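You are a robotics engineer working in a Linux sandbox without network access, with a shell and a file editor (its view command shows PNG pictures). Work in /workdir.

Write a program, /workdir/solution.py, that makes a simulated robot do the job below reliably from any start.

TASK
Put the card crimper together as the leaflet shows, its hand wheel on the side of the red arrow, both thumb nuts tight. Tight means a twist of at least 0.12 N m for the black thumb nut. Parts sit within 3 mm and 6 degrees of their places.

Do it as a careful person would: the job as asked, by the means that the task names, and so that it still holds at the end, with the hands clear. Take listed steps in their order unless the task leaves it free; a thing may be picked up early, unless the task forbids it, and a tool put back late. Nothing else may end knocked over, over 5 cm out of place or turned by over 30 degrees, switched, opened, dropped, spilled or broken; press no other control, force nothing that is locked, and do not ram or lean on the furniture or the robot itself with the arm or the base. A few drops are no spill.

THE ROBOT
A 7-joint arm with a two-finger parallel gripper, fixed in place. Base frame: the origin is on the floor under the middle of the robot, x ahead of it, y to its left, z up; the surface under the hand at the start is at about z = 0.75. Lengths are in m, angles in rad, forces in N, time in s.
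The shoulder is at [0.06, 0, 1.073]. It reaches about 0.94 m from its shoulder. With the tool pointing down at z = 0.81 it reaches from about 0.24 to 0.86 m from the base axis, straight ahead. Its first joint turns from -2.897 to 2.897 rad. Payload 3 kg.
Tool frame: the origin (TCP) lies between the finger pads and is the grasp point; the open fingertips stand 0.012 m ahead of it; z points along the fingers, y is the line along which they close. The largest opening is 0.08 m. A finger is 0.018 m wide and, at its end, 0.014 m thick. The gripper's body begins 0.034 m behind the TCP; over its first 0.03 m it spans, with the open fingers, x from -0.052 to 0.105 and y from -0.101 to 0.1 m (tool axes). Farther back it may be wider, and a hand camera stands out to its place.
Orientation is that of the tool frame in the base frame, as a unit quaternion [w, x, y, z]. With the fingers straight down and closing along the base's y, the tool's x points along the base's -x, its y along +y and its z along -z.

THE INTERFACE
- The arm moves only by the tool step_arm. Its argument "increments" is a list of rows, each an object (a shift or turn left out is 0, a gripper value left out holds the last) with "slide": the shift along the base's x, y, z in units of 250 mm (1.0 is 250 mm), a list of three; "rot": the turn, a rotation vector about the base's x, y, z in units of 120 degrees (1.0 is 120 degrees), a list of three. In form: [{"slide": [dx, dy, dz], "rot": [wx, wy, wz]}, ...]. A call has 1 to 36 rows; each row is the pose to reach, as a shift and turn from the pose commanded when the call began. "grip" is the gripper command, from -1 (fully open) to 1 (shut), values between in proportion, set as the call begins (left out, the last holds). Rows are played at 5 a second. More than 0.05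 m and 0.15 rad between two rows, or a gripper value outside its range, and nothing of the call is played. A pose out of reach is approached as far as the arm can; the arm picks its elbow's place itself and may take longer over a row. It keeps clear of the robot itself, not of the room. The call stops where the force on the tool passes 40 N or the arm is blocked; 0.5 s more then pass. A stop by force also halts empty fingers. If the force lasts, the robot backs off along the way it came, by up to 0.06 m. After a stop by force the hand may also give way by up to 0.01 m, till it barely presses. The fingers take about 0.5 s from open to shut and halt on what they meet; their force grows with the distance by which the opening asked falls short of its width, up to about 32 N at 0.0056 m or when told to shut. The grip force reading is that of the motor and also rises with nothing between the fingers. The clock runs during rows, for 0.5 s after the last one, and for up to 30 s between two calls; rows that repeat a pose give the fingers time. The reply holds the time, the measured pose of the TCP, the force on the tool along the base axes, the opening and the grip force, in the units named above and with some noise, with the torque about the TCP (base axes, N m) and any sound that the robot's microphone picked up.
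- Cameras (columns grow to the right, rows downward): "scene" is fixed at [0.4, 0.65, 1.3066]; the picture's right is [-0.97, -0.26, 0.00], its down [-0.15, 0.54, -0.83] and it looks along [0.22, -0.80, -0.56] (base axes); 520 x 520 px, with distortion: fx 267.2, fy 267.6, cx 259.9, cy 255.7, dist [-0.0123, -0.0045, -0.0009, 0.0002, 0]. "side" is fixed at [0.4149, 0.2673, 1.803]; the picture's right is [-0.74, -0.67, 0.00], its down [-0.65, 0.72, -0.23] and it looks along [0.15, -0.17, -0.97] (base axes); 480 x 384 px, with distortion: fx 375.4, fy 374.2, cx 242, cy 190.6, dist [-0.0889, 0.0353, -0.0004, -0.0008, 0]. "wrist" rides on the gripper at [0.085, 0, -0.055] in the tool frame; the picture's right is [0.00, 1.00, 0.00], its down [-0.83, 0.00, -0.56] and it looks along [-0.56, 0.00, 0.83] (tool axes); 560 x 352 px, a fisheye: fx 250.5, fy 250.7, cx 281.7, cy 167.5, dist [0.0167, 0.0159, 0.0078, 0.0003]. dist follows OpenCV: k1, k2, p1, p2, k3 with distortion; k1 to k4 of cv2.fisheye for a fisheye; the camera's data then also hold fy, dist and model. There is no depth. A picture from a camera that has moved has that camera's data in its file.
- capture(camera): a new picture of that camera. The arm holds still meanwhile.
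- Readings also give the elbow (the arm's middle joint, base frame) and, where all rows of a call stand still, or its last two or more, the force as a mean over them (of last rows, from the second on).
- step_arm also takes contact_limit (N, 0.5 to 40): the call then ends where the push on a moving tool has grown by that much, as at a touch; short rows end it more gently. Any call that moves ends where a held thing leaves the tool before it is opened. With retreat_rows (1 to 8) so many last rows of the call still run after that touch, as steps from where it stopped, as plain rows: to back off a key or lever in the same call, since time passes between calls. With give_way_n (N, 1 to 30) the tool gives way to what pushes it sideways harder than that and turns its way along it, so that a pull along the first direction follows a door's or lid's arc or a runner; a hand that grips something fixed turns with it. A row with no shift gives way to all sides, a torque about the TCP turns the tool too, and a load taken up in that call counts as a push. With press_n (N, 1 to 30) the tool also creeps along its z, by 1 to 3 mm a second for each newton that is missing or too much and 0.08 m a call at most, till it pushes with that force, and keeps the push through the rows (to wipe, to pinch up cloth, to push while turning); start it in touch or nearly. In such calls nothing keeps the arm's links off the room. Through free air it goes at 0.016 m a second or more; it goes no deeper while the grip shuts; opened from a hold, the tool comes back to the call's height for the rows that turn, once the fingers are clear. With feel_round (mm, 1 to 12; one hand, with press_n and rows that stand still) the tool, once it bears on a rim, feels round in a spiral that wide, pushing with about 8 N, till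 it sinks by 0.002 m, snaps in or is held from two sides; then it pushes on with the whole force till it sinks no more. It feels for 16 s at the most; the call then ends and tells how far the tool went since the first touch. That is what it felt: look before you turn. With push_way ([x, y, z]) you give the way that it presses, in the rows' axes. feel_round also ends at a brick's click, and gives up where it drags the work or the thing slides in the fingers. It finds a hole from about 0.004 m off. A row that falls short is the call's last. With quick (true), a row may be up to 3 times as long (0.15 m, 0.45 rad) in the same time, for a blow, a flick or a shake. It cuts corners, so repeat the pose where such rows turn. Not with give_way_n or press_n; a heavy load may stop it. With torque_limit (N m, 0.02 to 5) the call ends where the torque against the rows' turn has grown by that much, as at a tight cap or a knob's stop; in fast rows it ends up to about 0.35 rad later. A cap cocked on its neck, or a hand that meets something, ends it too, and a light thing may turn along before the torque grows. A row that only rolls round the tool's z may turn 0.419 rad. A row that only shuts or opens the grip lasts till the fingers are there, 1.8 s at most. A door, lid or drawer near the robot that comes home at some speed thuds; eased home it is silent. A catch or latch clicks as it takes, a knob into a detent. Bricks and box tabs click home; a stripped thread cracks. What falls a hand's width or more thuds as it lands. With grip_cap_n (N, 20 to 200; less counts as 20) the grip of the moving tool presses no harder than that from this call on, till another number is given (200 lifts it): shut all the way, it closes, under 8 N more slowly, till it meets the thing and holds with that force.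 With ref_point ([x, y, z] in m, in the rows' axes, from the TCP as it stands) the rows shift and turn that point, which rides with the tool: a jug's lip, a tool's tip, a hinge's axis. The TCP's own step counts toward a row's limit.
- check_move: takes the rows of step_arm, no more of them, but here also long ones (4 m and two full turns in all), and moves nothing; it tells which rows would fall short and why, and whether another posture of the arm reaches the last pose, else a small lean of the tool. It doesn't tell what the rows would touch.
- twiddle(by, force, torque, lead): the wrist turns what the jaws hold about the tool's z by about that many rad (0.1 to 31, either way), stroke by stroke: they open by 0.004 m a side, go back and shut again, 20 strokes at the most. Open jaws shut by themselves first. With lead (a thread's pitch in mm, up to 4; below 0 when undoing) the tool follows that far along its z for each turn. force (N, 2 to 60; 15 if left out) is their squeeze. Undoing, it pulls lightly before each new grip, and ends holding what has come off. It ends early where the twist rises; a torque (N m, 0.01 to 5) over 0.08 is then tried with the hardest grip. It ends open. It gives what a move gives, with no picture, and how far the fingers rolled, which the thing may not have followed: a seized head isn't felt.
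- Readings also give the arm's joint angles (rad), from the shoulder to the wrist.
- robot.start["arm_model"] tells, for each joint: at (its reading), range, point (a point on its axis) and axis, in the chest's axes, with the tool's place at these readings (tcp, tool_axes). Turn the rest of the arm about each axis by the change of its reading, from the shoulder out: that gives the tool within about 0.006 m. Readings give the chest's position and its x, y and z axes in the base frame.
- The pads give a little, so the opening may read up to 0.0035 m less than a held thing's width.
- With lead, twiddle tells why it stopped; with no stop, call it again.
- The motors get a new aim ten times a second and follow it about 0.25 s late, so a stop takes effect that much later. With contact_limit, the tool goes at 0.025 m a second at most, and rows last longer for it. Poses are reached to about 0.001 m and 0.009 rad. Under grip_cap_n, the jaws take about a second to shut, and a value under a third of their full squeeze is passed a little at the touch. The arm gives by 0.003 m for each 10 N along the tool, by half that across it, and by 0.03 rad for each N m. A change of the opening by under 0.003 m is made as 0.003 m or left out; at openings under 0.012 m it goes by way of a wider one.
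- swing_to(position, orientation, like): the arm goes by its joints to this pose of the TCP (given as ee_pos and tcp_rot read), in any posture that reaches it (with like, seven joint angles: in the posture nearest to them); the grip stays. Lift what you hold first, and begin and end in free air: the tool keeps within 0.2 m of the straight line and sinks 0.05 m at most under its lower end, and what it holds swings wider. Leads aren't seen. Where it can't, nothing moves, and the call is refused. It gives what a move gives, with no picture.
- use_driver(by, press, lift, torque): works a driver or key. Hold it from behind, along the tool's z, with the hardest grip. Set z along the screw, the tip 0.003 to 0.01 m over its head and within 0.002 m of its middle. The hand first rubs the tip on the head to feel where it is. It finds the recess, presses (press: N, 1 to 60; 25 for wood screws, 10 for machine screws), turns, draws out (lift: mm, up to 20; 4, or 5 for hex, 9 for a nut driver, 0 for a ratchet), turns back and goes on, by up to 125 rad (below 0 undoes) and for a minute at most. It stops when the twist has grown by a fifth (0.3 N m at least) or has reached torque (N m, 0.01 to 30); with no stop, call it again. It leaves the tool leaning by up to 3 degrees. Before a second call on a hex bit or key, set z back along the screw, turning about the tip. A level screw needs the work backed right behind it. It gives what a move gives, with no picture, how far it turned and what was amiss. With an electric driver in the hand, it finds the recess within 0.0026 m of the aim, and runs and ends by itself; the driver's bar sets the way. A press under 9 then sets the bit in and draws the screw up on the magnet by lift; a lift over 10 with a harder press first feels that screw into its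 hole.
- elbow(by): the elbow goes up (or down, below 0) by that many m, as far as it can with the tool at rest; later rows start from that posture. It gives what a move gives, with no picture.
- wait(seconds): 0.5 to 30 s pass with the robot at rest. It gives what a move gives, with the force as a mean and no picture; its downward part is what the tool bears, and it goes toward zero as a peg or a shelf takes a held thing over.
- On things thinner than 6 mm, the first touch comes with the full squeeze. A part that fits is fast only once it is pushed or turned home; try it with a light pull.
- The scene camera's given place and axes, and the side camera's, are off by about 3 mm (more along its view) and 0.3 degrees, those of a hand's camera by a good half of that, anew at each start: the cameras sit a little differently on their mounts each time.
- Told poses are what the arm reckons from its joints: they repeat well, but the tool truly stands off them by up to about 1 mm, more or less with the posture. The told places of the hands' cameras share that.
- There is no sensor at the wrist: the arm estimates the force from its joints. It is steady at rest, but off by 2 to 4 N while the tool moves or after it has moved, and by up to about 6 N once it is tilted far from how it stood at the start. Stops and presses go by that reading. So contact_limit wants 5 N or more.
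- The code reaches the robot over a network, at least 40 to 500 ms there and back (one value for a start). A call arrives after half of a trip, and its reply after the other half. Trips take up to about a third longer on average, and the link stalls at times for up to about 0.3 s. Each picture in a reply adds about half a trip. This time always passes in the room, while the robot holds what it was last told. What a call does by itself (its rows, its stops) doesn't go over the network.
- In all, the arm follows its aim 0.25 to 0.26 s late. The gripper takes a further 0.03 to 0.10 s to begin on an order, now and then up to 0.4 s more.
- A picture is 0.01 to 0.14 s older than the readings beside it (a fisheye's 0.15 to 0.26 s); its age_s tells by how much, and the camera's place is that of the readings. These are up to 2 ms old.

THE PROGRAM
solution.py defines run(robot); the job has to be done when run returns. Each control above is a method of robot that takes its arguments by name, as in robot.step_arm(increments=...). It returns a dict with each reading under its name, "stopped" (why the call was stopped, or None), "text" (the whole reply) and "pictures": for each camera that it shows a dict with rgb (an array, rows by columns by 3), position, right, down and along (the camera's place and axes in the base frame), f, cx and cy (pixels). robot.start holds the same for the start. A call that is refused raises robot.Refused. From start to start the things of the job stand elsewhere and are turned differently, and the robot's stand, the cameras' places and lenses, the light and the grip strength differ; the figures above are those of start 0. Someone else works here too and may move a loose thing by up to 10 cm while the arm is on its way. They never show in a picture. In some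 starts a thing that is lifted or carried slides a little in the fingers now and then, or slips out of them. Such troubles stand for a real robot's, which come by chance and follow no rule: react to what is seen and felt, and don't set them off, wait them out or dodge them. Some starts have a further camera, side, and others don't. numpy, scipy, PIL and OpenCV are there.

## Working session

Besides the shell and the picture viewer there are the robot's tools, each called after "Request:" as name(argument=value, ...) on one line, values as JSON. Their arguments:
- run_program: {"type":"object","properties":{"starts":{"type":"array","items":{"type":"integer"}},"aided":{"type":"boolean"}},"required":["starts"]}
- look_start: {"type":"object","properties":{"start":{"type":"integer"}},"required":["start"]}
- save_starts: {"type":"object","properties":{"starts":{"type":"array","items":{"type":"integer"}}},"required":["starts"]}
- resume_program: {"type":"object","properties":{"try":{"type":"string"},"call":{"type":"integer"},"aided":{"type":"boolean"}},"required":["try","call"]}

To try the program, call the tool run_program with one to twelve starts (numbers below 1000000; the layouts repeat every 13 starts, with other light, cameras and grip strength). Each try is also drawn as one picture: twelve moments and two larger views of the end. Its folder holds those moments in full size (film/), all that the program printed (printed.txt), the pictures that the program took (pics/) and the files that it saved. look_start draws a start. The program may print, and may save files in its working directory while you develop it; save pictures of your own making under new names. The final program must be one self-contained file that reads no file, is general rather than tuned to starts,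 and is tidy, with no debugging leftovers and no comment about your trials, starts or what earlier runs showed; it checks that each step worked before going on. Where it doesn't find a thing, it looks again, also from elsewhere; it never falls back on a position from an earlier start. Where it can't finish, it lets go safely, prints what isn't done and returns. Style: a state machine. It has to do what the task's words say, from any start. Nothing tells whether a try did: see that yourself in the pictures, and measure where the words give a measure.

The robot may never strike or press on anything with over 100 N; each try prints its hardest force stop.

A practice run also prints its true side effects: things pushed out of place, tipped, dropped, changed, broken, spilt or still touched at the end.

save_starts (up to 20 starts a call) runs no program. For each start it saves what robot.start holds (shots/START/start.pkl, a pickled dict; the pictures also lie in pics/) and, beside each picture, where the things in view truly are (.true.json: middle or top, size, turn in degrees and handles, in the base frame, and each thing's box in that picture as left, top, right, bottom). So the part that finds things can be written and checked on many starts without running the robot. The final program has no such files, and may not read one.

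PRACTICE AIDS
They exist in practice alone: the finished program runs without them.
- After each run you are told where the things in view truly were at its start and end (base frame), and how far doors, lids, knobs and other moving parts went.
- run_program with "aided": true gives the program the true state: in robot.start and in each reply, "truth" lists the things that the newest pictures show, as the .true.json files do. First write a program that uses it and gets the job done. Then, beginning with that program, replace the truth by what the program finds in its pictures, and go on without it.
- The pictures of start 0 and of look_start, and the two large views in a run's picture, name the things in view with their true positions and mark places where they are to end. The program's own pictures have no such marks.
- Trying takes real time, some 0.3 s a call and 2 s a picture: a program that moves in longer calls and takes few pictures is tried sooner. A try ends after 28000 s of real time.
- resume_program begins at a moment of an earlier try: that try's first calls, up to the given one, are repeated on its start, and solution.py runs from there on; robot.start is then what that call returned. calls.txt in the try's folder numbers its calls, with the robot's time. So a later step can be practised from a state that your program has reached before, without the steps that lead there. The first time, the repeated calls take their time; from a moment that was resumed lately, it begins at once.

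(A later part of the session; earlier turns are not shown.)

```bash
cd /workdir && cat src/m5_job.py src/dev_run.py
```

```text
# ----------------------------------------------------------------------------
# The job, as a state machine: each state is a method that returns the next one
# ----------------------------------------------------------------------------

FIRM_HOLD = spreads(0.6, 0.3, 0.25, 0.4, 0.25, 0.4)
SLID_HOLD = spreads(10, 1, 5, 2, 15, 2)
FRAME_DRIFT = spreads(5, 5, 1, 0.15, 0.15, 2)
OVER_STUDS = STUD_TOP + 0.03
PLAY_OF_SEAT, LEAN_OF_SEAT = 2.5 * MM, 5 * DEG
THREAD_PITCH_MM, THREAD_LENGTH, NUT_TORQUE = 1.0, 7 * MM, 0.25
MOST_TROUBLES = 14


class Job:
    def __init__(self, robot):
        self.robot, self.arm, self.world = robot, Arm(robot), World()
        self.camera = Camera(robot.start["pictures"]["wrist"])
        self.planner = Planner(self.arm.kinematics, self.world)
        self.steps, self.sweep_views, self.pairs = leaflet_steps(), [], []
        self.part = self.held = self.grasp = self.opening = self.goal = self.seat = None
        self.first_held, self.hold_views = None, []
        self.troubles = self.retries = 0
        self.righting = self.tight = self.finished = False

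    def run(self):
        state = self.sweep
        while state:
            STATE(self, state)
            try:
                state = state()
            except (Trouble, self.robot.Refused) as trouble:
                print(f"{state.__name__}: {trouble}")
                self.troubles += 1
                state = self.recover if self.troubles <= MOST_TROUBLES + 2 else self.report

    @property
    def step(self):
        return self.steps[min(len(self.world.mounted), len(self.steps) - 1)]

    # -- Moving and looking --------------------------------------------------

    def travel(self, tool):
        """Goes to a tool pose over everything on the table, with what is held."""
        carrying = self.held is not None
        load = self.held @ self.part.shape.skin if carrying else None
        relief = self.world.relief(without=self.part if carrying else None)
        self.arm.follow(self.arm.route(tool, relief, load), 0.7 if carrying else 1.0)

    def look(self):
        picture = self.robot.capture(camera="wrist")["pictures"]["wrist"]
        return View(self.camera, picture, self.arm.pose.p, self.arm.gap)

    def look_at(self, place, distance, wishes, target=None):
        """Views of a place from several sides, each wish a yaw and a pitch in degrees."""
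        views, relief = [], self.world.relief()
        self.arm.grip(WIDE_OPEN)
        self.arm.tidy_elbow()
        for yaw, pitch in wishes:
            tool = self.planner.viewpoint(place, distance, yaw, pitch, relief, self.world.things(target))
            if tool is not None:
                self.travel(tool)
                views.append(self.look())
        if not views:
            raise Trouble("the camera can't be brought to the place")
        return views

    def station(self, bearing, radius, pitch):
        """A tool pose high over the table."""
        hub = self.arm.kinematics.shoulder
        return Pose(hub * [1, 1, 0] + (radius * np.cos(bearing), radius * np.sin(bearing), TABLE_Z + 0.31),
                    tool_axes(bearing, pitch * DEG))

    def in_turn(self, bearings):
        """The bearings, beginning at the end that is nearer to the hand."""
        here = heading(self.arm.pose.p - self.arm.kinematics.shoulder)
        return bearings if here < np.mean(bearings) else bearings[::-1]

    # -- Finding the things --------------------------------------------------

    def sweep(self):
        """Looks round the whole table for the frame."""
        self.arm.grip(WIDE_OPEN)
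        self.sweep_views = []
        for bearing in self.in_turn((np.arange(-60, 91, 30) - 10 * (self.troubles % 3)) * DEG):
            self.travel(self.station(bearing, 0.52, 5))
            self.sweep_views.append(self.look())
        self.world.find_frame(self.sweep_views)
        return self.overview

    def overview(self):
        """Looks over all that stands round the frame; after a trouble, from other places."""
        reach = self.world.frame.pose.p - self.arm.kinematics.shoulder
        nearer, pitch = ((0, -6), (0.05, 0), (0, 6), (0.1, -6))[self.troubles % 4]
        radius = np.clip(np.hypot(*reach[:2]), 0.6, 0.7) - nearer
        self.arm.grip(WIDE_OPEN)
        self.pairs = []
        for bearing in self.in_turn(heading(reach) + np.linspace(-0.36, 0.36, 4) / (radius + nearer)):
            tool = self.station(bearing, radius, pitch)
            self.pairs.append([])
            for side in self.in_turn(bearing + np.array([-1, 1]) * 0.03) - bearing:
                self.travel(tool.shifted(side * tool.R[:, 1]))
                self.pairs[-1].append(self.look())
        self.world.find_leaflet(self.pairs)
        if not self.sweep_views:
            self.world.find_frame(sum(self.pairs, []))
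        return self.calibrate

    def calibrate(self):
        """Measures the frame from all sides, which also shows how the camera sits on the hand."""
        world = self.world
        views = self.look_at(world.frame.pose.p + 0.06 * Z, 0.24, ((-85, 5), (0, 20), (90, -5), (165, 10)), world.frame)
        world.measure_frame(views, self.camera)
        views, self.sweep_views = views + self.sweep_views + sum(self.pairs, []), []
        world.take_stock(views, self.pairs)
        return self.examine

    def examine(self):
        """Looks closely at the next part and plans how to take it."""
        kind = self.step.kind
        parts = [thing for thing in self.world.loose if thing.kind is kind]
        if not parts:
            raise Trouble(f"no {kind.name} is to be seen")
        part = self.part = max(parts, key=lambda thing: thing.pose.R[2, 2])
        views = self.look_at(part.pose.p, 0.15 + 0.7 * kind.shape.radius, ((-40, 5), (40, 5)), part)
        pose, merit = measure(kind, part.pose, views, self.world.things(part))
        print('   examine', kind.name, round(merit, 2), pose.p * 1000, pose.R[:, 2])
        if merit < 0.42:
            self.world.mirages.append((kind, part.pose.p))
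            raise Trouble(f"the {kind.name} is not where it was seen")
        part.pose = pose
        upright(part)
        cost, self.grasp, self.opening, self.goal = self.planner.assembly(part, self.step)
        self.righting, self.retries = bool(cost > 5) and kind.count == 2, 0
        if self.righting:
            cost, self.grasp, self.opening, self.goal = self.planner.righting(part)
        if np.isinf(cost):
            raise Trouble(f"the hand has no room to take the {kind.name}")
        self.seat = self.world.frame.pose.inv @ self.goal
        print('   plan', round(cost, 2), self.righting, self.grasp.pose.p, self.grasp.pose.R[:, 2], self.opening)
        return self.pick

    # -- Handling a part -----------------------------------------------------

    def pick(self):
        """Takes the part, after a last look from just above it."""
        arm, part, grasp = self.arm, self.part, self.grasp
        self.travel((part.pose @ grasp.pose).shifted(0.04 * Z))
        views, others = [self.look()], self.world.things(part)
        pose, found = fit(part.shape, part.pose, views, others, spreads(2, 2, 0.3, 0.5, 0.5, 1))
        print('   last look', round(merit(part.shape, pose, views, others, found), 2), part.pose.twist_to(pose) * 1000)
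        if merit(part.shape, pose, views, others, found) < 0.38:
            raise Trouble(f"the {part.kind.name} has moved")
        part.pose = pose
        tool = pose @ grasp.pose
        arm.grip(self.opening)
        if arm.line(tool.shifted(0.025 * Z), 0.008) or arm.line(tool, 0.003, contact_limit=8):
            raise Trouble("the fingers met something on the way down")
        arm.grip(0)
        print('   gap', arm.gap, arm.force)
        if not -5 * MM < arm.gap - grasp.width < 2 * MM:
            raise Trouble(f"the fingers did not shut on the {part.kind.name}")
        self.held = arm.pose.inv @ pose
        self.held.p[1] = grasp.pose.inv.p[1]
        self.first_held, self.hold_views = self.held, []
        arm.line(arm.pose.shifted(0.03 * Z), 0.006)
        self.feel_hold()
        return self.set_down if self.righting else self.align

    def feel_hold(self):
        if self.arm.gap < self.grasp.width - 5 * MM:
            raise Trouble(f"the {self.part.kind.name} has slipped out")

    def check_hold(self, view):
        """Measures how the part sits in the fingers: as it did, or slid to a new place."""
        self.feel_hold()
        shape, newest = self.part.shape, [view.in_hand()]
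        pads = [Thing(None, Shape(fingers(self.arm.gap + 2 * MM)), Pose())]
        slid = self.held
        for step in (3 * MM, 1 * MM):
            turns = [Pose(R=turn(Y * k * step * 20)) @ slid for k in range(-3, 4)]
            slid = best_try(shape, turns, lattice(step, 4, [0])[:, [0, 2, 1]], step / 2, newest, pads)[0][1]
        kept, _ = fit(shape, self.held, self.hold_views + newest, pads, FIRM_HOLD, (4, 3, 2, 1.5), prior=self.first_held)
        results = [(kept, 0.04)] + [(fit(shape, start, newest, pads, SLID_HOLD, (6, 4, 3, 2, 1.5), prior=kept)[0], 0)
                                    for start in (kept, slid)]
        scores = [rate(shape, pose, newest, pads) + bonus for pose, bonus in results]
        best = int(np.argmax(scores))
        print('   hold', best, np.round(scores, 2), self.held.twist_to(results[best][0]) * 1000)
        if scores[best] < 0.4:
            raise Trouble(f"the {self.part.kind.name} sits askew in the fingers")
        self.held = results[best][0]
        if best > 0:
            self.first_held, self.hold_views = self.held, []
        self.hold_views += newest
        view.hide(shape, view.tool @ self.held)

    def check_frame(self, views):
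        """Measures the frame anew; the hand is turned as it will be at the seat."""
        world = self.world
        pose, found = fit(FRAME, world.frame.pose, views, world.mounted, FRAME_DRIFT)
        print('   frame', round(found, 2), world.frame.pose.twist_to(pose) * 1000)
        if found < 0.4:
            self.retries = 2
            raise Trouble("the frame has moved")
        world.move_frame(pose)

    def tool_at(self, above):
        """The tool's pose that holds the part so far above its seat."""
        return (self.world.frame.pose @ self.seat).shifted(above * Z) @ self.held.inv

    def above_seat(self):
        return self.arm.pose.p[2] - self.tool_at(0).p[2]

    def align(self):
        """Measures the frame and the part from both sides of the seat, then from just over it."""
        arm = self.arm
        clear = STUD_TOP + 0.018 - (self.seat @ self.part.shape.skin)[:, 2].min()
        high = self.tool_at(clear)
        sides = [high.shifted(side * 0.085 * unit(high.R[:, 1] * [1, 1, 0])) for side in SIDES]
        views = []
        for tool in sorted(sides, key=lambda tool: np.linalg.norm(tool.p - arm.pose.p)):
            if np.isfinite(arm.kinematics.solve([tool])[1][0]):
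                self.travel(tool)
                views.append(self.look())
                self.check_hold(views[-1])
        if views:
            self.check_frame(views)
        self.travel(self.tool_at(clear))
        arm.line(self.tool_at(self.step.rise + 6 * MM), 0.004, contact_limit=8)
        views.append(self.look())
        self.check_hold(views[-1])
        self.check_frame(views)
        return self.insert

    def insert(self):
        """Lowers the part onto its seat (a nut onto its thread), feeling round where it catches."""
        arm, step = self.arm, self.step
        for _ in range(3):
            arm.line(self.tool_at(step.rise + 2 * MM), 0.002)
            miss = arm.pose.twist_to(self.tool_at(step.rise + 2 * MM))
            if np.linalg.norm(miss[:2]) + np.linalg.norm(miss[3:]) * self.part.shape.radius < 0.35 * MM:
                break
        rest = THREAD_LENGTH * (step.kind is NUT_KIND)
        aside, snags = np.zeros(3), 0
        while snags < 3:
            goal = self.tool_at(max(self.above_seat() - 0.05, rest - 3 * MM)).shifted(aside)
            stopped = arm.line(goal, 1.5 * MM, contact_limit=7)
            self.feel_hold()
            print('   lowered', bool(stopped), round(self.above_seat() * 1000, 1), arm.force)
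            snagged = stopped or arm.pose.p[2] > goal.p[2] + 3 * MM
            if snagged and self.above_seat() > rest + step.slack:
                arm.play([arm.pose] * 3, press_n=8, feel_round=3, push_way=[0, 0, -1])
                self.feel_hold()
                aside, snags = (arm.pose.p - self.tool_at(0).p) * [1, 1, 0], snags + 1
                print('   felt', self.tool_at(0).twist_to(arm.pose) * 1000)
            if self.above_seat() < rest + step.slack + (snags > 0) * MM:
                return self.screw if step.kind is NUT_KIND else self.release
        raise Trouble(f"{step.name} does not go in")

    def tighten(self):
        """Turns the nut between the fingers down till it takes the torque; tells whether it did."""
        for torque in NUT_TORQUE * np.array([1, 1, 1, 1, 0.75, 0.75]):
            stopped = self.arm.call("twiddle", by=25, force=20, torque=torque, lead=THREAD_PITCH_MM)
            self.arm.shut = False
            print('   twiddled', stopped, self.arm.reading["fingers rolled"], self.arm.pose.p[2])
            if stopped:
                return "torque" in stopped
        return False

    def screw(self):
        """Screws the nut down its stud."""
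        self.part.pose, self.held = self.world.frame.pose @ self.seat, None
        self.tight = self.tighten()
        self.arm.rise(OVER_STUDS)
        return self.verify

    def let_go(self, height):
        """Opens the fingers a little and draws them straight up."""
        self.part.pose, self.held = self.arm.pose @ self.held, None
        self.arm.grip(self.grasp.width + RELEASE)
        self.arm.rise(height)

    def release(self):
        self.let_go(OVER_STUDS)
        return self.verify

    def set_down(self):
        """Sets the part down at the goal, which is a place on the table or a board."""
        arm = self.arm
        self.travel((self.goal @ self.held.inv).shifted(0.025 * Z))
        if self.righting:
            self.check_hold(self.look())
        tool = self.goal @ self.held.inv
        arm.line(tool.shifted(4 * MM * Z), 0.003, contact_limit=8)
        arm.line(tool.shifted(-0.5 * MM * Z), 1 * MM, contact_limit=5)
        self.let_go(tool.p[2] - TABLE_Z + 0.04)
        return self.examine if self.righting else self.recover

    # -- Checking the work ---------------------------------------------------

    def verify(self):
        """Looks whether the part that has left the hand sits on its seat."""
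        world, part, step = self.world, self.part, self.step
        seat = world.frame.pose @ self.seat
        views = self.look_at(seat.p, 0.16 + 0.6 * part.shape.radius, ((-45, 10), (45, 10)), part)
        world.loose.remove(part)
        self.check_frame(views)
        seat = world.frame.pose @ self.seat
        part.pose, merit = locate_over(step, seat, views, [world.frame] + world.mounted)
        shift, lean = misfit(part, seat)
        print('   verify', round(merit, 2), shift * 1000, round(lean / DEG, 1))
        if merit < 0.45:
            raise Trouble(f"{step.name} is not at its seat")
        seated = np.linalg.norm(shift) < PLAY_OF_SEAT and lean < LEAN_OF_SEAT
        if seated and (step.kind is not NUT_KIND or self.tight):
            part.pose = seat
            world.mounted.append(part)
            return self.examine if len(world.mounted) < len(self.steps) else self.retighten
        print(f"verify: {step.name} is not home")
        self.troubles += 1
        world.loose.append(part)
        if self.troubles > MOST_TROUBLES:
            return self.recover
        if step.kind is NUT_KIND and np.linalg.norm(shift[:2]) < PLAY_OF_SEAT and shift[2] < THREAD_LENGTH + 3 * MM:
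            self.straddle(Pose(seat.p + shift[2] * Z, seat.R))
            return self.screw
        return self.examine

    def straddle(self, nut):
        """Brings the open fingers down round a nut that is on its stud."""
        tools = [Pose(nut.p + 9 * MM * Z, tool_axes(yaw * DEG)) for yaw in range(0, 360, 15)]
        tool = tools[np.argmin(self.arm.kinematics.solve(tools)[1])]
        self.travel(tool.shifted(0.04 * Z))
        self.arm.grip(44 * MM)
        if self.arm.line(tool, 0.003, contact_limit=8):
            raise Trouble("the fingers met something on the way down")

    def retighten(self):
        """Tries the torque of the first nut again, now that the second bears on the bridge."""
        self.straddle(self.world.mounted[-2].pose)
        if not self.tighten():
            raise Trouble("the first thumb nut does not take the torque")
        self.finished = True
        self.arm.rise(0.3)
        return self.report

    def report(self):
        if self.finished:
            print("The crimper is together and both thumb nuts are tight.")
        else:
            left = [f"fitting {step.name}" for step in self.steps[len(self.world.mounted):]]
            print("Not done: " + ", ".join(left + ["the last check of the thumb nuts"]))

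    # -- After a trouble -----------------------------------------------------

    def recover(self):
        """Tries again with a part that is still held, else frees the hand and looks anew."""
        arm, world = self.arm, self.world
        arm.call("wait", seconds=1)
        was_carrying = self.held is not None
        if was_carrying and arm.gap > self.grasp.width - 5 * MM:
            self.retries += 1
            if self.retries <= 3:
                arm.rise(0.06 if self.righting else OVER_STUDS + 0.02)
                if self.retries < 3 and self.troubles <= MOST_TROUBLES and not self.righting:
                    return self.align
                self.goal, self.righting = self.part.pose, False
                return self.set_down
        self.held = None
        if arm.shut:
            arm.grip(max(arm.gap, self.grasp.width) + RELEASE)
        arm.rise(OVER_STUDS + 0.02)
        if self.troubles > MOST_TROUBLES:
            return self.report
        if len(world.mounted) == len(self.steps):
            return self.retighten
        if was_carrying and not self.righting and np.linalg.norm((arm.pose.p - self.goal.p)[:2]) < 0.04:
            self.tight = False
            return self.verify
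        return self.sweep if world.frame is None or self.troubles % 3 == 0 else self.overview


def run(robot):
    Job(robot).run()


import sys as _sys, io as _io, builtins as _b, pickle as _pickle, time as _time, traceback as _tb
np.set_printoptions(precision=2,suppress=True,linewidth=200,legacy='1.25')
LOG=dict(calls=[],marks=[],fits=[])
TRACE=[]
def print(*a,**k):
    s=_io.StringIO(); _b.print(*a,file=s); s=s.getvalue(); TRACE.append(s)
    if not s.startswith('   ') and '[call' not in s: _b.print('(%d)'%COUNT[0],s[:150].rstrip())
class LogRobot:
    def __init__(s, robot):
        s.r=robot; s.Refused=robot.Refused; s.start=robot.start; s.n=0
        LOG['start']=s.pack(robot.start)
    def pack(s,r):
        r=dict(r)
        if r.get('pictures'):
            p=dict(r['pictures']['wrist']); p['png']=cv2.imencode('.png',p.pop('rgb'))[1]; r['pictures']={'wrist':p}
        return r
    def __getattr__(s,name):
        f=getattr(s.r,name)
        def g(**kw):
            s.n+=1; COUNT[0]=s.n
            try: r=f(**kw)
            except s.Refused as e:
                LOG['calls'].append((name,kw,str(e))); raise
            LOG['calls'].append((name,kw,s.pack(r)))
            if 't' in r: COUNT[1]=r['t']
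            snd=[l for l in r['text'].splitlines() if 'sound' in l.lower() or 'heard' in l.lower()]
            if snd or (r['stopped'] and 'contact_limit' not in kw and name!='twiddle') or 'press_n' in kw: print('   [%d %s]'%(s.n,name),r['stopped'],snd,{k:v for k,v in r.items() if k not in('pictures','truth','text','stopped','elbow','chest position','chest axes','tcp_rot','ee_pos','t','joint angles','gripper_force')})
            return r
        return g
COUNT=[0,0]; T0=_time.process_time()
def STATE(job,state):
    print('%s [call %d, t %.0f, cpu %.0f]'%(state.__name__.upper(),COUNT[0],COUNT[1],_time.process_time()-T0),job.arm.joints.round(2) if state.__name__ in('pick','align','insert') else '')
_fit=fit
SHAPES={id(v):k for k,v in list(globals().items()) if isinstance(v,Shape)}
def fit(shape,pose,views,*a,**k):
    p,f=_fit(shape,pose,views,*a,**k)
    LOG['fits'].append((COUNT[0],SHAPES.get(id(shape)),p.p,p.R,f,[(v.n,v.eye.p,v.eye.R) for v in views]))
    return p,f
_look=Job.look
def _l(self):
    v=_look(self); v.n=COUNT[0]; return v
Job.look=_l
_run=run
def run(robot):
    try: _run(LogRobot(robot))
    except Exception: _tb.print_exc(file=_sys.stdout)
    finally:
        _pickle.dump(LOG,open('log.pkl','wb'))
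        open('trace.txt','w').write(''.join(TRACE))
```

```bash
cd /workdir && cat src/m2_vision.py src/m2b_find.py
```

```text
# ----------------------------------------------------------------------------
# Seeing: pictures, and fitting shapes to them
# ----------------------------------------------------------------------------

def ramp(x, lo, hi):
    return np.clip((x - lo) / (hi - lo), 0, 1)


def sample(image, pixels):
    """The image at any array of (column, row) places; zero outside it."""
    flat = np.asarray(pixels, np.float32).reshape(-1, 2)
    padded = np.vstack([flat, np.zeros((-len(flat) % 512 + 512, 2), np.float32)]).reshape(-1, 512, 2)
    values = cv2.remap(image, padded, None, cv2.INTER_LINEAR).reshape(-1, *image.shape[2:])
    return values[:len(flat)].reshape(np.shape(pixels)[:-1] + image.shape[2:])


class Camera:
    """The wrist camera: its fisheye lens, its mount on the tool and its colour cast."""

    def __init__(self, picture):
        self.focal = np.array([picture["f"], picture["fy"]])
        self.centre = np.array([picture["cx"], picture["cy"]])
        self.bend = np.r_[np.array(picture["dist"])[3::-1], 1]
        rows, columns = picture["rgb"].shape[:2]
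        self.rays = self.ray(np.dstack(np.meshgrid(np.arange(columns), np.arange(rows))))
        self.mount, self.greys, self.masks = CAMERA_MOUNT, [], {}

    def pixel(self, points):
        r = np.hypot(points[..., 0], points[..., 1]) + 1e-12
        angle = np.arctan2(r, points[..., 2])
        scale = angle * np.polyval(self.bend, angle * angle) / r
        return points[..., :2] * scale[..., None] * self.focal + self.centre

    def ray(self, pixels):
        m = (pixels - self.centre) / self.focal
        angle = bent = np.linalg.norm(m, axis=-1, keepdims=True)
        for _ in range(12):
            angle = bent / np.polyval(self.bend, angle * angle)
        return np.concatenate([unit(m) * np.sin(angle), np.cos(angle)], -1)

    def clear(self, gap=None):
        """1 where the picture shows the room; 0 in the dark corners, on the hand's body
        and, if their gap is given, on the fingers."""
        key = gap and round(gap, 3)
        if key not in self.masks:
            rays = self.rays @ CAMERA_MOUNT.R.T
            solids = HAND_BODY[:2] + ([] if key is None else fingers(key))
            free = np.all([np.isinf(s.entry(CAMERA_MOUNT.p, rays, 1.2 * MM)) for s in solids], 0)
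            free &= self.rays[..., 2] > np.cos(61 * DEG)
            self.masks[key] = cv2.erode(free.astype(np.float32), np.ones((3, 3)), borderValue=0)
        return self.masks[key]


class View:
    """One picture, with the tool's pose and the stuff that each pixel seems to show."""

    def __init__(self, camera, picture, tcp, gap):
        axes = np.array([picture["right"], picture["down"], picture["along"]]).T
        self.tool = Pose(tcp, Rotation.from_matrix(axes @ CAMERA_MOUNT.R.T).as_matrix())
        self.camera, self.clear = camera, camera.clear(gap)
        self.rgb = cv2.GaussianBlur(picture["rgb"].astype(np.float32), (0, 0), 0.7)
        shown = self.rgb[self.clear > 0][::7]
        grey = shown[(shown.min(1) > 0.75 * shown.max(1)) & (shown[:, 1] > 80)]
        if len(grey):
            camera.greys.append(np.median(grey, 0))

    @property
    def eye(self):
        return self.tool @ self.camera.mount

    def in_hand(self):
        """The same view in the tool's axes, with what lies in front of the fingers."""
        view = copy.copy(self)
        view.tool, view.clear = Pose(), self.camera.clear()
        vars(view).pop("stuff", None)
        return view

    def hide(self, shape, pose):
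        """Leaves out the pixels that a held part covers."""
        rays = self.camera.rays[::2, ::2] @ (pose.R.T @ self.eye.R).T
        free = np.isinf(shape.cast(pose.inv @ self.eye.p, rays, 0.5 * MM)[0]).astype(np.float32)
        self.clear = self.clear * cv2.erode(cv2.resize(free, self.clear.shape[::-1]), np.ones((3, 3)))

    def pixel(self, points):
        return self.camera.pixel(self.eye.inv @ points)

    def rays(self, pixels):
        return self.camera.ray(pixels) @ self.eye.R.T

    def tone(self):
        """The picture with its dark parts lifted and its colours stressed, to show edges."""
        lifted = 16 * np.sqrt(self.rgb + 4)
        return lifted + 1.5 * (lifted - lifted.mean(2, keepdims=True))

    def stuff(self):
        """For each stuff, how much each pixel looks like it (0 to 1)."""
        red, light, blue = np.log((self.rgb + 4) / (np.median(self.camera.greys, 0) + 4)).transpose(2, 0, 1)
        warm, yellow = red - light, light - blue
        plain = 1 - ramp(np.hypot(warm, 0.8 * yellow), 0.14, 0.26)
        shade = cv2.blur(np.clip(light, -0.45, 0.15), (61, 61)) - light
        slope = np.hypot(*np.gradient(cv2.GaussianBlur(light, (0, 0), 0.7)))
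        busy = cv2.GaussianBlur(np.minimum(slope, 0.06) * plain, (0, 0), 1.5) - np.median(slope)
        maps = {"green": ramp(-warm, 0.06, 0.2) * ramp(yellow + 0.12 * warm, -0.01, 0.04),
                "red": ramp(warm - 0.6 * yellow, 0.25, 0.55),
                "brass": ramp(yellow, 0.48, 0.68) * ramp(warm, 0.03, 0.13),
                "wood": ramp(yellow, 0.14, 0.24) * ramp(warm, 0.07, 0.15) * ramp(-yellow, -0.68, -0.48),
                "black": ramp(shade, 0.3, 0.55) * (1 - ramp(np.hypot(warm, yellow), 0.22, 0.34)),
                "steel": ramp(busy, 0.004, 0.025) * plain * ramp(light, -1.1, -0.8)}
        return {name: (m * self.clear).astype(np.float32) for name, m in maps.items()}

    def shows(self, points, others):
        """Which points are in the picture and not behind the hand or the other things."""
        shown = sample(self.clear, self.pixel(points)) > 0.99
        sight = points - self.eye.p
        span, rays = np.linalg.norm(sight, axis=1), unit(sight)
        for other in others:
            eye, offset = other.pose.inv @ self.eye.p, other.pose.p - self.eye.p
            near = shown & (offset @ offset - (rays @ offset) ** 2 < other.shape.radius ** 2)
            if near.any():
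                shown[near] = other.shape.cast(eye, rays[near] @ other.pose.R)[0] > span[near] - 1.5 * MM
        return shown

    def outline(self, shape, pose, others):
        """The shape's lines that show: points in its axes, their pixels, the normals
        there, and the share of its near side that they make up."""
        eye = pose.inv @ self.eye.p
        points, tangents, insets, _ = shape.outline(eye)
        keep = np.abs(np.sum(unit(points - eye) * tangents, 1)) < 0.97
        facing = keep.sum()
        keep &= self.shows(pose @ points, others)
        points, tangents = (points + insets)[keep], tangents[keep]
        pixels = self.pixel(pose @ points)
        along = unit(self.pixel(pose @ (points + 0.1 * MM * tangents)) - pixels)
        return points, pixels, along[:, ::-1] * [1, -1], len(points) / max(facing, 1)

    def sides(self, shape, pose, pixels, gaps):
        """The shape's stuff (or "none") that should show on either side of each pixel."""
        names = np.array([s.stuff for s in shape.solids] + ["none"])
        return [names[shape.cast(pose.inv @ self.eye.p, self.rays(pixels + k * gaps) @ pose.R)[1]] for k in SIDES]

    def edges(self, pixels, normals, reach):
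        """How far along each normal the likeliest edge lies, and how clear it is (0 to 1)."""
        steps = np.arange(-reach - 1.5, reach + 1.51, 0.5)
        line = pixels[:, None] + steps[:, None] * normals[:, None]
        along = (normals[:, ::-1] * [1, -1])[:, None]
        profile = sum(sample(self.tone, line + k * along) for k in (-1, 0, 1)) / 3
        slope = np.linalg.norm(profile[:, 2:] - profile[:, :-2], axis=2)
        before, here, after = slope[:, :-2], slope[:, 1:-1], slope[:, 2:]
        steps, line = steps[2:-2], line[:, 2:-2]
        peaks = here * ((here >= before) & (here > after)) * (sample(self.clear, line) > 0.99)
        best = np.argmax(np.sqrt(peaks) * np.exp(-0.5 * (steps / reach) ** 2), 1)
        a, b, c, peak = (m[np.arange(len(best)), best] for m in (before, here, after, peaks))
        return steps[best] + 0.25 * np.clip((a - c) / (a - 2 * b + c - 1e-9), -2, 2), ramp(peak, 2, 9)

    def motion(self, points):
        """How each point's pixel moves as the point does: an array of 2 by 3 matrices."""
        base = self.pixel(points)
        return np.stack([self.pixel(points + 0.1 * MM * axis) - base for axis in (X, Y, Z)], -1) / (0.1 * MM)

    def agreement(self, shape, pose, shifts, blur, others):
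        """How well the picture agrees with the shape at the pose moved by each shift,
        and the share of its outline that shows."""
        points, pixels, normals, share = self.outline(shape, pose, others)
        if len(points) < 12:
            return np.zeros(len(shifts)), 0.0
        few = slice(None, None, 1 + len(points) // 200)
        points, pixels, normals = points[few], pixels[few], normals[few]
        motion = self.motion(pose @ points)
        gap = np.maximum(1.3, blur * np.linalg.norm(motion[:, 0], axis=1))[:, None] * normals
        moved = (shifts @ motion.reshape(-1, 3).T).reshape(len(shifts), -1, 2) + pixels
        sides = self.sides(shape, pose, pixels, gap)
        contrast = np.linalg.norm(sample(self.tone, moved + gap) - sample(self.tone, moved - gap), axis=2)
        evidence = np.zeros(moved.shape[:2], np.float32)
        for k, here, there in ((1, *sides), (-1, *sides[::-1])):
            for name in set(here) - {"none"}:
                own = np.flatnonzero(here == name)
                inside = sample(self.stuff[name], moved[:, own] + k * gap[own])
                outside = sample(self.stuff[name], moved[:, own] - (3 if name == "steel" else 1) * k * gap[own])
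                edge = contrast[:, own] / (contrast[:, own] + 10)
                rim = there[own] != name
                evidence[:, own] += np.where(rim, inside * (1 - outside + edge), inside * (0.25 + edge)) / 2
        return evidence.mean(1), share


def agreement(shape, pose, views, others, shifts=np.zeros((1, 3)), blur=0.0):
    """The mean agreement of the views (0 to about 1); what is hidden counts a little against it."""
    scores, shares = zip(*[view.agreement(shape, pose, shifts, blur, others) for view in views])
    return np.array(shares) @ np.array(scores) / (0.8 * sum(shares) + 0.2 * len(views))


def fit(shape, pose, views, others, doubt, reaches=(5, 3, 2, 1.5), camera=None, prior=None):
    """Moves the pose till the shape's lines lie on the edges in the views.

    doubt is how far the pose may be from the prior: six spreads, of shift and of turn.
    With a camera given, its mount is corrected as well.
    Returns the pose and the share of the lines that found an edge.
    """
    prior = prior or pose
    trust = 1 / np.array(doubt) ** 2
    found = 0.0
    for reach in reaches:
        sightings = []
        for view in views:
            points, pixels, normals, _ = view.outline(shape, pose, others)
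            offsets, clarity = view.edges(pixels, normals, reach)
            sightings.append((view, points, pixels + offsets[:, None] * normals, normals, clarity))
        clarity = np.concatenate([s[-1] for s in sightings])
        if len(clarity) < 12:
            return pose, 0.0
        for _ in range(3):
            slopes, misses = [], []
            for view, points, edges, normals, _ in sightings:
                points = pose @ points
                pull = np.einsum("ni,nij->nj", normals, view.motion(points))
                mount = -np.hstack([pull @ view.tool.R, np.cross(points - view.eye.p, pull) @ view.tool.R])
                slopes.append(np.hstack([pull, np.cross(points - pose.p, pull), mount * (camera is not None)]))
                misses.append(np.sum((edges - view.pixel(points)) * normals, 1))
            slopes, misses = np.vstack(slopes), np.concatenate(misses)
            weights = clarity / (1 + (misses / (0.1 + 0.25 * reach)) ** 2)
            A, b = slopes.T @ (slopes * weights[:, None]), slopes.T @ (misses * weights)
            A[:6, :6] += np.diag(trust)
            b[:6] += trust * pose.twist_to(prior)
            firmness = 1 / np.repeat([2 * MM, 0.5 * DEG], 3) ** 2
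            A[6:, 6:] += np.diag(firmness)
            if camera:
                b[6:] += firmness * camera.mount.twist_to(CAMERA_MOUNT)
            step = np.linalg.solve(A, b)
            pose = pose.twisted(step[:6])
            if camera:
                camera.mount = camera.mount.twisted(step[6:])
        found = np.mean(clarity * (np.abs(misses) < 0.9))
    return pose, found


# ----------------------------------------------------------------------------
# Finding things
# ----------------------------------------------------------------------------

class Kind:
    """What to look for. Each rest is a way to lie: a turn, the height of the origin
    over what bears it, and after how many degrees of yaw it looks the same again."""

    def __init__(self, name, count, shape, stuff, rests, floors, width, doubt, sure=0.6):
        self.name, self.count, self.shape, self.stuff = name, count, shape, stuff
        self.floors, self.width = np.array(floors) * MM, width * MM
        self.sure, self.doubt = sure, doubt
        stride = 10 if shape.radius > 0.05 else 20
        self.rests = [Pose(Z * (TABLE_Z + height * MM), turn(yaw * DEG * Z) @ turn(np.array(tilt) * DEG))
                      for tilt, height, period in rests for yaw in range(0, period, stride)]
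        self.height = np.mean([rest.p[2] for rest in self.rests]) + self.floors.mean()


LEVEL = (0, 0, 0)
ON_TABLE = spreads(20, 20, 0.3, 0.1, 0.1, 10)
FLAT = spreads(10, 10, 10, 0.03, 0.03, 10)
LOOSE = spreads(10, 10, 10, 10, 10, 10)
FRAME_KIND = Kind("frame", 1, FRAME, "green", [(LEVEL, 0, 180)], [0], 110, ON_TABLE)
BOARD_KIND = Kind("board", 2, BOARD, "wood", [(LEVEL, 0, 180)], [0], 150, ON_TABLE, 0.42)
WHEEL_KIND = Kind("hand wheel roller", 1, WHEEL_ROLLER, "red", [(LEVEL, 18, 360)], [2, 10, 18], 30, LOOSE)
PLAIN_KIND = Kind("plain roller", 1, PLAIN_ROLLER, "steel", [(LEVEL, 18, 180)], [0, 8, 17], 50, LOOSE)
BRIDGE_KIND = Kind("bridge", 1, BRIDGE, "green", [(LEVEL, 5, 180)], [0, 8, 16], 56, LOOSE, 0.66)
BLOCK_KIND = Kind("brass block", 2, BLOCK, "brass",
                  [(LEVEL, 15, 180), ((180, 0, 0), 15, 180), ((90, 0, 0), 9.4, 360), ((0, 90, 0), 11.6, 360)],
                  [0, 4, 8], 20, LOOSE, 0.45)
NUT_KIND = Kind("thumb nut", 2, NUT, "black",
                [(LEVEL, 8.5, 1), ((180, 0, 0), 8.5, 1), ((42, 0, 0), 11.6, 360), ((90, 0, 0), 13.4, 360)],
                [0, 4, 8], 22, LOOSE)


def spots(kind, views, others, height, hub):
    """Yields the places at a height where the views agree on most of the kind's stuff;
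    those near the hub come first."""
    cell = 5 * MM
    xy = np.stack(np.mgrid[-0.4:1.15:cell, -1.05:1.05:cell], -1)
    places = np.dstack([xy, np.full(xy.shape[:2], height)])
    total, weight = np.zeros((2,) + xy.shape[:2], np.float32)
    for view in views:
        span = np.linalg.norm(places - view.eye.p, axis=2)
        near = span < 0.75
        closeness = view.shows(places[near], others) / span[near] ** 2
        total[near] += closeness * sample(view.stuff[kind.stuff], view.pixel(places[near]))
        weight[near] += closeness
    centre, around = (cv2.GaussianBlur(total / (weight + 1), (0, 0), k * kind.width / cell) for k in (0.3, 0.9))
    share = (centre - 1.25 * around) * (np.linalg.norm(xy, axis=2) > 0.28)
    if hub is not None:
        share *= 1 - ramp(np.linalg.norm(places - hub, axis=2), 0.45, 0.85)
    while share.max() > 0.06:
        place = places[np.unravel_index(share.argmax(), share.shape)]
        share[np.linalg.norm(places - place, axis=2) < 0.8 * kind.width] = 0
        yield place


def best_views(views, place, count):
    """The views that show the place largest."""
    around = place + 0.02 * np.array([X, -X, Y, -Y, Z])
    worth = np.array([sample(v.clear, v.pixel(around)).mean() / np.linalg.norm(place - v.eye.p) for v in views])
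    return [views[k] for k in np.argsort(-worth)[:count] if worth[k] >= 0.2 * worth.max()]


def lattice(step, count, heights):
    return np.array(list(itertools.product(*[np.arange(-count, count + 1) * step] * 2, heights)))


def best_try(shape, poses, shifts, blur, views, others):
    """For each pose, its best agreement over the shifts and the pose so shifted; the best first."""
    tries = []
    for pose in poses:
        scores = agreement(shape, pose, views, others, shifts, blur) * vacant(shape, pose, shifts, others)
        tries.append((scores.max(), pose.shifted(shifts[scores.argmax()])))
    return sorted(tries, key=lambda t: -t[0])


def vacant(shape, pose, shifts, others):
    """Whether the shape's core keeps out of the other things, for each shift."""
    core = pose @ (shape.solids[0].mid + np.outer((-0.8, 0, 0.8), shape.solids[0].half * X))
    free = np.ones(len(shifts), bool)
    for other in others:
        if np.linalg.norm(other.pose.p - pose.p) < other.shape.radius + shape.radius + 0.05:
            free &= other.shape.distance(other.pose.inv @ (core + shifts[:, None])).min(1) > 1 * MM
    return free


def merit(shape, pose, views, others, found):
    """From 0 to 1: how sure it is that the shape stands at the pose."""
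    return np.sqrt(found * agreement(shape, pose, views, others)[0])


def rate(shape, pose, views, others):
    """The merit of a pose as it is."""
    return merit(shape, pose, views, others, fit(shape, pose, views, others, [1e-6] * 6, (1.5,))[1])


def settle(kind, pose, views, others, reaches=(5, 4, 3, 2, 1.5), doubt=None):
    """The pose fitted to the views, and its merit."""
    pose, found = fit(kind.shape, pose, views, others, kind.doubt if doubt is None else doubt, reaches)
    return pose, merit(kind.shape, pose, views, others, found) * vacant(kind.shape, pose, np.zeros((1, 3)), others)[0]


def locate(kind, views, others, place, span, by_wheel=False):
    """The pose near the place that agrees best with the views, and its merit."""
    shape, step = kind.shape, span / 4
    poses = [rest.shifted(place * [1, 1, 0] - by_wheel * rest.R @ shape.solids[-1].mid) for rest in kind.rests]
    tries = best_try(shape, poses, lattice(step, 4, kind.floors), step / 2, views[:3], others)
    if shape.radius < 0.05:
        return max((settle(kind, pose, views, others) for _, pose in tries[:8]), key=lambda r: r[1])
    results = []
    nods = np.array((-1, 0, 1) if len(kind.floors) > 1 else (0,))
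    for _, pose in tries[:3]:
        for fine in (1 / 2, 1 / 4):
            lengthwise = np.outer(np.arange(-12, 13) * fine * 7 * MM, pose.R[:, 0])
            pose = best_try(shape, [pose], lengthwise, fine * step, views, others)[0][1]
            turns = [pose.twisted(np.r_[0, 0, 0, (a * Z + b * pose.R[:, 1]) * fine * 7 * DEG])
                     for a in (-1, 0, 1) for b in nods]
            shifts = lattice(fine * step, 2, nods * fine * 8 * MM)
            pose = best_try(shape, turns, shifts, fine * step / 2, views, others)[0][1]
        results.append(settle(kind, pose, views, others, (3, 2, 1.5)))
    return max(results, key=lambda r: r[1])


def measure(kind, guess, views, others):
    """The pose of a part from close views, and its merit. One that seems to lie
    almost flat is taken to lie flat, unless the views speak against that."""
    pose, score = max(locate(kind, views, others, guess.p, 0.012 + 0.1 * kind.shape.radius),
                      settle(kind, guess, views, others), key=lambda result: result[1])
    up = max((pose.R @ rest.R[2] for rest in kind.rests), key=lambda way: way[2])
    if angle_between(up, Z) < 5 * DEG:
        flat = settle(kind, Pose(pose.p, shortest_turn(up, Z) @ pose.R), views, others, (3, 2, 1.5), FLAT)
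        if flat[1] > score - 0.03:
            return flat
    return pose, score


def relief_points(first, second):
    """Points above the table, from the parallax between two views a few cm apart."""
    a, b = (np.clip(view.rgb.mean(2), 0, 255).astype(np.uint8) for view in (first, second))
    mask = cv2.erode(first.clear.astype(np.uint8), np.ones((15, 15)), borderValue=0)
    corners = cv2.goodFeaturesToTrack(a, 900, 0.004, 4, mask=mask)
    if corners is None:
        return np.zeros((0, 3))
    u = first.rays(corners[:, 0])
    guess = second.pixel(first.eye.p + u * np.clip((TABLE_Z + 0.04 - first.eye.p[2]) / u[:, 2:], 0.2, 0.6))
    guess = guess.astype(np.float32).reshape(corners.shape)
    tracked, ok, error = cv2.calcOpticalFlowPyrLK(a, b, corners, guess, winSize=(11, 11), maxLevel=2,
                                                  flags=cv2.OPTFLOW_USE_INITIAL_FLOW)
    v = second.rays(tracked[:, 0])
    across = np.cross(u, v)
    depth = np.sum(np.cross(second.eye.p - first.eye.p, v) * across, 1) / (np.sum(across ** 2, 1) + 1e-12)
    points = first.eye.p + u * depth[:, None]
    good = (ok[:, 0] > 0) & (error[:, 0] < 10) & (depth > 0.1) & (depth < 0.8)
    good &= np.linalg.norm(second.pixel(points) - tracked[:, 0], axis=1) < 0.6
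    good &= sample(cv2.erode(second.clear, np.ones((11, 11))), tracked[:, 0]) > 0.99
    return points[good & (points[:, 2] > TABLE_Z + 0.015) & (points[:, 2] < TABLE_Z + 0.3)]


def leaning_sheet(points):
    """The pose of the leaning sheet that most of the points lie on, from the middle of its foot."""
    best = np.zeros((0, 3))
    for yaw in np.arange(0, 360, 0.5) * DEG:
        R = turn(yaw * Z) @ turn(LEAFLET_SLOPE * X)
        depths = points @ R[:, 2]
        order = np.argsort(depths)
        counts = np.searchsorted(depths[order], depths[order] + 10 * MM) - np.arange(len(points))
        if counts.max(initial=0) > len(best):
            best, axes = points[order[counts.argmax():][:counts.max()]], R
    if len(best) < 40:
        return None
    sheet = best[np.linalg.norm(best - np.median(best, 0), axis=1) < 0.33]
    foot = sheet.mean(0) + axes[:, 1] * (TABLE_Z - sheet[:, 2].mean()) / axes[2, 1]
    ends = np.percentile((sheet - foot) @ axes[:, 0], (1, 99))
    return Pose(foot + axes[:, 0] * ends.mean(), axes)
```

```bash
cd /workdir && cat src/m2c_world.py rp.py t14.py tr.py lg.py dv.py b.sh build.sh; ls; ls tries 2>/dev/null
```

```text
# ----------------------------------------------------------------------------
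# What is known of the table
# ----------------------------------------------------------------------------

HALF_TURN = Pose(R=turn(np.pi * Z))


class Trouble(Exception):
    """A step did not go as planned."""


class World:
    """The frame with the parts in it, the loose parts, and what else stands about."""

    def __init__(self):
        self.frame, self.leaflet = None, None
        self.boards, self.fittings, self.mounted, self.loose = [], [], [], []
        self.clutter, self.mirages = np.zeros((0, 3)), []

    def things(self, without=None):
        things = [self.frame, self.leaflet] + self.boards + self.fittings + self.mounted + self.loose
        return [thing for thing in things if thing is not None and thing is not without]

    def relief(self, centre=None, without=None):
        """A fine relief about a centre, or a coarse one of the whole table."""
        area = ((0.3, 0), 1.1, 4 * MM) if centre is None else (centre, 0.3, 1 * MM)
        return Relief(self.things(without), self.clutter, *area)

    def move_frame(self, pose):
        for thing in self.mounted:
            thing.pose = pose @ self.frame.pose.inv @ thing.pose
        self.frame.pose = pose

    def find_frame(self, views):
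        found = self.gather(FRAME_KIND, views, 1, [self.leaflet] if self.leaflet else [])
        if not found:
            raise Trouble("the frame is not to be seen")
        self.frame = self.frame or found[0]
        same_way = found[0].pose.R[:, 0] @ self.frame.pose.R[:, 0] > 0
        self.move_frame(found[0].pose if same_way else found[0].pose @ HALF_TURN)

    def measure_frame(self, views, camera):
        """Fits the frame and the camera's mount to close views, and reads the red arrow."""
        pose, _ = locate(FRAME_KIND, views, [], self.frame.pose.p, 0.012)
        pose = Pose(pose.p * [1, 1, 0] + TABLE_Z * Z, turn(heading(pose.R[:, 0]) * Z))
        arrow = lattice(3 * MM, 2, [0]) + np.array([97, -40, 14.5]) * MM
        self.move_frame(max((pose, pose @ HALF_TURN), key=lambda way: sum(
            sample(view.stuff["red"], view.pixel(way @ arrow)).mean() for view in views)))
        pose, found = fit(FRAME, self.frame.pose, views, self.mounted,
                          spreads(20, 20, 0.02, 0.03, 0.03, 10), (5, 3, 2, 1.5, 1.5), camera)
        print('   found', found, 'mount', CAMERA_MOUNT.twist_to(camera.mount) * 1000)
        if found < 0.5:
            camera.mount = CAMERA_MOUNT
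            raise Trouble("the frame is not where it was seen")
        self.move_frame(pose)

    def find_leaflet(self, pairs):
        pose = None if self.leaflet else leaning_sheet(np.vstack([relief_points(*pair) for pair in pairs]))
        if pose:
            self.leaflet = Thing(None, LEAFLET, pose)

    def gather(self, kind, views, count, known):
        """Up to count things of a kind, from the likeliest spots in the views."""
        found, doubtful = [], []
        hub = self.frame and self.frame.pose.p
        for place in itertools.islice(spots(kind, views, known, kind.height, hub), count and count + 5):
            others = known + found
            if any(other.shape.distance(other.pose.inv @ place) < 0 for other in found):
                continue
            pose, merit = locate(kind, best_views(views, place, 4), others, place,
                                 0.012 + 0.25 * kind.width, kind is WHEEL_KIND)
            thing = Thing(kind, kind.shape, pose)
            merit -= 0.15 * sum(k is kind and np.linalg.norm(p - pose.p) < 0.02 for k, p in self.mirages)
            print('   ', kind.name, round(merit, 2), pose.p * 1000)
            if merit > kind.sure:
                found.append(thing)
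            elif merit > 0.3:
                doubtful.append((merit, thing))
            if len(found) == count:
                break
        for _, thing in sorted(doubtful, key=lambda d: -d[0]):
            if len(found) < count and vacant(kind.shape, thing.pose, np.zeros((1, 3)), found)[0]:
                found.append(thing)
        return found

    def take_stock(self, views, pairs):
        """Finds anew all that stands round the frame; pairs are views a few cm apart."""
        points = np.vstack([relief_points(*pair) for pair in pairs])
        self.boards, self.fittings, self.loose = [], [], []
        self.boards = self.gather(BOARD_KIND, views, 2, self.things())
        for kind in (BRIDGE_KIND, WHEEL_KIND, PLAIN_KIND, BLOCK_KIND, NUT_KIND):
            missing = kind.count - sum(thing.kind is kind for thing in self.mounted)
            self.loose += self.gather(kind, views, missing, self.things())
        self.find_fittings(views)
        for thing in self.things():
            points = points[thing.shape.distance(thing.pose.inv @ points) > 0.035]
        company = np.sum(np.linalg.norm(points[:, None] - points[None], axis=2) < 0.02, 1)
        self.clutter = points[company > 4]

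    def find_fittings(self, views):
        """Puts the cradle's posts and the bridge's battens on the boards that carry them."""
        for shape in (POSTS, BATTENS):
            ways = []
            for board, way in itertools.product(self.boards, (Pose(), HALF_TURN)):
                pose = board.pose @ way
                covered = any(np.linalg.norm(pose @ (0, 0.04, 0.021) - t.pose.p) < 0.015 for t in self.loose)
                edges = fit(shape, pose, best_views(views, pose.p, 4), self.loose, [1 * MM] * 6, (2, 1.5))[1]
                ways.append((edges + (covered and shape is BATTENS), pose))
            print('   fittings', np.round([w[0] for w in ways], 2))
            if ways:
                self.fittings.append(Thing(None, shape, max(ways, key=lambda way: way[0])[1]))
from dev import *
import builtins
G=load('m0_geom','m1_parts','m2_vision','m2b_find','m2c_world','m3_arm','m4_plan','m5_job'); globals().update(G)
np.set_printoptions(precision=3,suppress=True,linewidth=200,legacy='1.25')
from dv import draw
from lg import unpack
class Stop(Exception): pass
class Replay:
    class Refused(Exception): pass
    def __init__(s,name,upto):
        s.d=pickle.load(open(f'/workdir/runs/{name}/log.pkl','rb')); s.start=unpack(s.d['start']); s.n=0; s.upto=upto
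    def __getattr__(s,name):
        def g(**kw):
            if s.n>=s.upto: raise Stop()
            C=s.d['calls']
            if name=='capture':
                while C[s.n][0]!='capture':
                    s.n+=1
                    if not isinstance(C[s.n-1][2],str): s.job.arm.reading=C[s.n-1][2]
            elif C[s.n][0]=='capture': return s.job.arm.reading
            s.n+=1; r=C[s.n-1][2]
            if isinstance(r,str): raise s.Refused(r)
            return unpack(r)
        return g
def replay(name,upto,quiet=False):
    r=Replay(name,upto); J=Job(r); r.job=J; J.V={}
    G['STATE']=lambda j,s: None if quiet else builtins.print(s.__name__.upper(),r.n)
    G['print']=(lambda *a,**k:None) if quiet else builtins.print
    def look():
        rep=r.capture(camera='wrist'); p=rep['pictures']['wrist']
        v=View(J.camera,p,J.arm.pose.p,J.arm.gap); v.raw=p['rgb']; v.n=r.n; v.truth=rep.get('truth'); J.V[r.n]=v; return v
    J.look=look
    try: J.run()
    except Stop: pass
    G['print']=builtins.print
    return J
def reliefpic(rel,tools=(),scale=1):
    im=cv2.applyColorMap(np.clip((rel.height-0.75)*255/0.12,0,255).astype(np.uint8),cv2.COLORMAP_TURBO)
    for pts in tools:
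        for i,j in rel.cells(pts): im[i,j]=255
    return cv2.resize(im[::-1,::-1].copy(),None,fx=scale,fy=scale,interpolation=cv2.INTER_NEAREST)
from rp import *
J=replay('015_start5',45)
W=J.world; part=J.part; P=J.planner; K=J.arm.kinematics
print(K.shoulder,K.range.T)
g=J.step.grasps; tools=[part.pose@x.pose for x in g]
st=P.strains(tools,0.05); st0=P.strains(tools,0.0)
print(len(g),np.isfinite(st).sum(),np.isfinite(st0).sum())
around,bare=W.relief(part.pose.p),W.relief(part.pose.p,part)
for x,t,s in list(zip(g,tools,st)):
    if np.isfinite(s) and x.pose.p[0]==0: print(x.pose.p*1000,x.pose.R[:,2],x.pose.R[0,0]>0,round(s,2),round(around.headroom(t@finger_skin(0.046),0.001)*1000,1),round(around.headroom(t@HAND_BODY_SKIN,0.002)*1000,1))
pk=list(P.picks(part,g)); print(len(pk),[(round(c,2),x.pose.p,x.pose.R[:,2]) for c,x,o in pk[:5]])
mont([reliefpic(around),reliefpic(W.relief())],'v/a.png',2)
from lg import *
import sys
L=Log(sys.argv[1])
NAME={'WHEEL_ROLLER':'hand wheel roller','PLAIN_ROLLER':'plain roller','BRIDGE':'crimper bridge','BLOCK':'brass pressure block','NUT':'black thumb nut'}
want=sys.argv[2]; lo,hi=int(sys.argv[3]),int(sys.argv[4])
for n,v in L.V.items():
    if lo<=n<=hi:
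        print(n,[(t['centre'],t['yaw'],t['tilt']) for t in v.truth if t['name']==NAME[want]])
from dv import *
def unpack(r):
    r=dict(r)
    if r.get('pictures'):
        p=dict(r['pictures']['wrist']); p['rgb']=cv2.imdecode(p['png'],1); r['pictures']={'wrist':p}
    return r
class Log:
    def __init__(s,name):
        s.d=pickle.load(open(glob.glob(f'/workdir/runs/{name}/log.pkl')[0],'rb'))
        s.cam=Camera(unpack(s.d['start'])['pictures']['wrist']); s.V={}; last=s.d['start']; s.R={}
        for n,(name,kw,r) in enumerate(s.d['calls'],1):
            if isinstance(r,str): continue
            if name=='capture':
                p=unpack(r)['pictures']['wrist']; v=View(s.cam,p,last['ee_pos'],last['finger_gap']); v.raw=p['rgb']; v.n=n; v.truth=r.get('truth'); s.V[n]=v
            elif 'ee_pos' in r: last=r; s.R[n]=r
        s.fits=s.d['fits']
        for f in s.fits[::-1]:
            n,p,R=f[5][0]
            if np.linalg.norm(p)>0.3: s.cam.mount=s.V[n].tool.inv@Pose(p,R); break
    def show(s,f,k=-1,half=(140,88),scale=2,centre=True):
        n,p,R=f[5][k]; v=s.V[n]
        if np.linalg.norm(p)<0.3: v=v.in_hand()
        im=draw(v,[(G[f[1]],Pose(f[2],f[3]))],f[2] if centre else None,half,scale)
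        cv2.putText(im,'%d %s %.2f'%(n,f[1],f[4]),(5,15),0,0.5,(0,255,255),1)
        return im
from dev import *
from data import *
import os
G=load(*[n for n in('m0_geom','m1_parts','m2_vision','m2b_find','m2c_world','m3_arm') if os.path.exists(f'/workdir/src/{n}.py')]); globals().update(G)
np.set_printoptions(precision=3,suppress=True,linewidth=200)
def getviews(s):
    d=getlog(s); cam=Camera(d['log'][0]['pic']); V=[]
    for e in d['log']:
        v=View(cam,e['pic'],e['reading']['ee_pos'],e['reading']['finger_gap']); v.tag=e['tag']; v.truth=e['truth']; v.raw=e['pic']['rgb']; v.n=e['n']; V.append(v)
    return cam,V
def truths(V,name):
    out=[]
    for v in V:
        for t in v.truth or []:
            if t['name']==name and not any(np.linalg.norm(np.array(o['centre'])-t['centre'])<0.004 for o in out): out.append(t)
    return out
def draw(v,items,centre=None,half=60,scale=4,others=()):
    im=cv2.resize(v.raw[...,::-1],None,fx=scale,fy=scale,interpolation=cv2.INTER_CUBIC)
    for shape,pose in items:
        p,px,n,_=v.outline(shape,pose,others)
        for q in px: cv2.circle(im,tuple(np.round(((q+0.5)*scale-0.5)*16).astype(int)),12 if scale>2 else 8,(255,0,255),-1,cv2.LINE_AA,4)
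    if centre is not None:
        hx,hy=(half,half) if np.isscalar(half) else half
        c=(v.pixel(np.array(centre))+0.5)*scale
        im=cv2.getRectSubPix(im,(int(2*hx*scale),int(2*hy*scale)),(float(round(c[0]))+.5,float(round(c[1]))+.5))
    return im[::-1,::-1].copy()
#!/bin/bash
cd /workdir; ./build.sh m0_geom m1_parts m2_vision m2b_find m2c_world m3_arm m4_plan m5_job dev_run
#!/bin/bash
cd /workdir; for n in "$@"; do cat src/$n.py; done > solution.py; python3 -c "import runpy; runpy.run_path('solution.py')"
b.sh
bench.py
build.sh
data.py
dev.py
dv.py
fit2.py
fit3.py
fit4.py
fitdims.py
geo.py
lg.py
lib0.py
mont.py
o1.txt
o2.txt
pics
rp.py
runs
shots
solution.py
src
src_v1
start0
t1.py
t10.py
t11.py
t12.py
t13.py
t14.py
t15.py
t2.py
t3.py
t4.py
t5.py
t6.py
t7.py
t8.py
t9.py
tr.py
v
```

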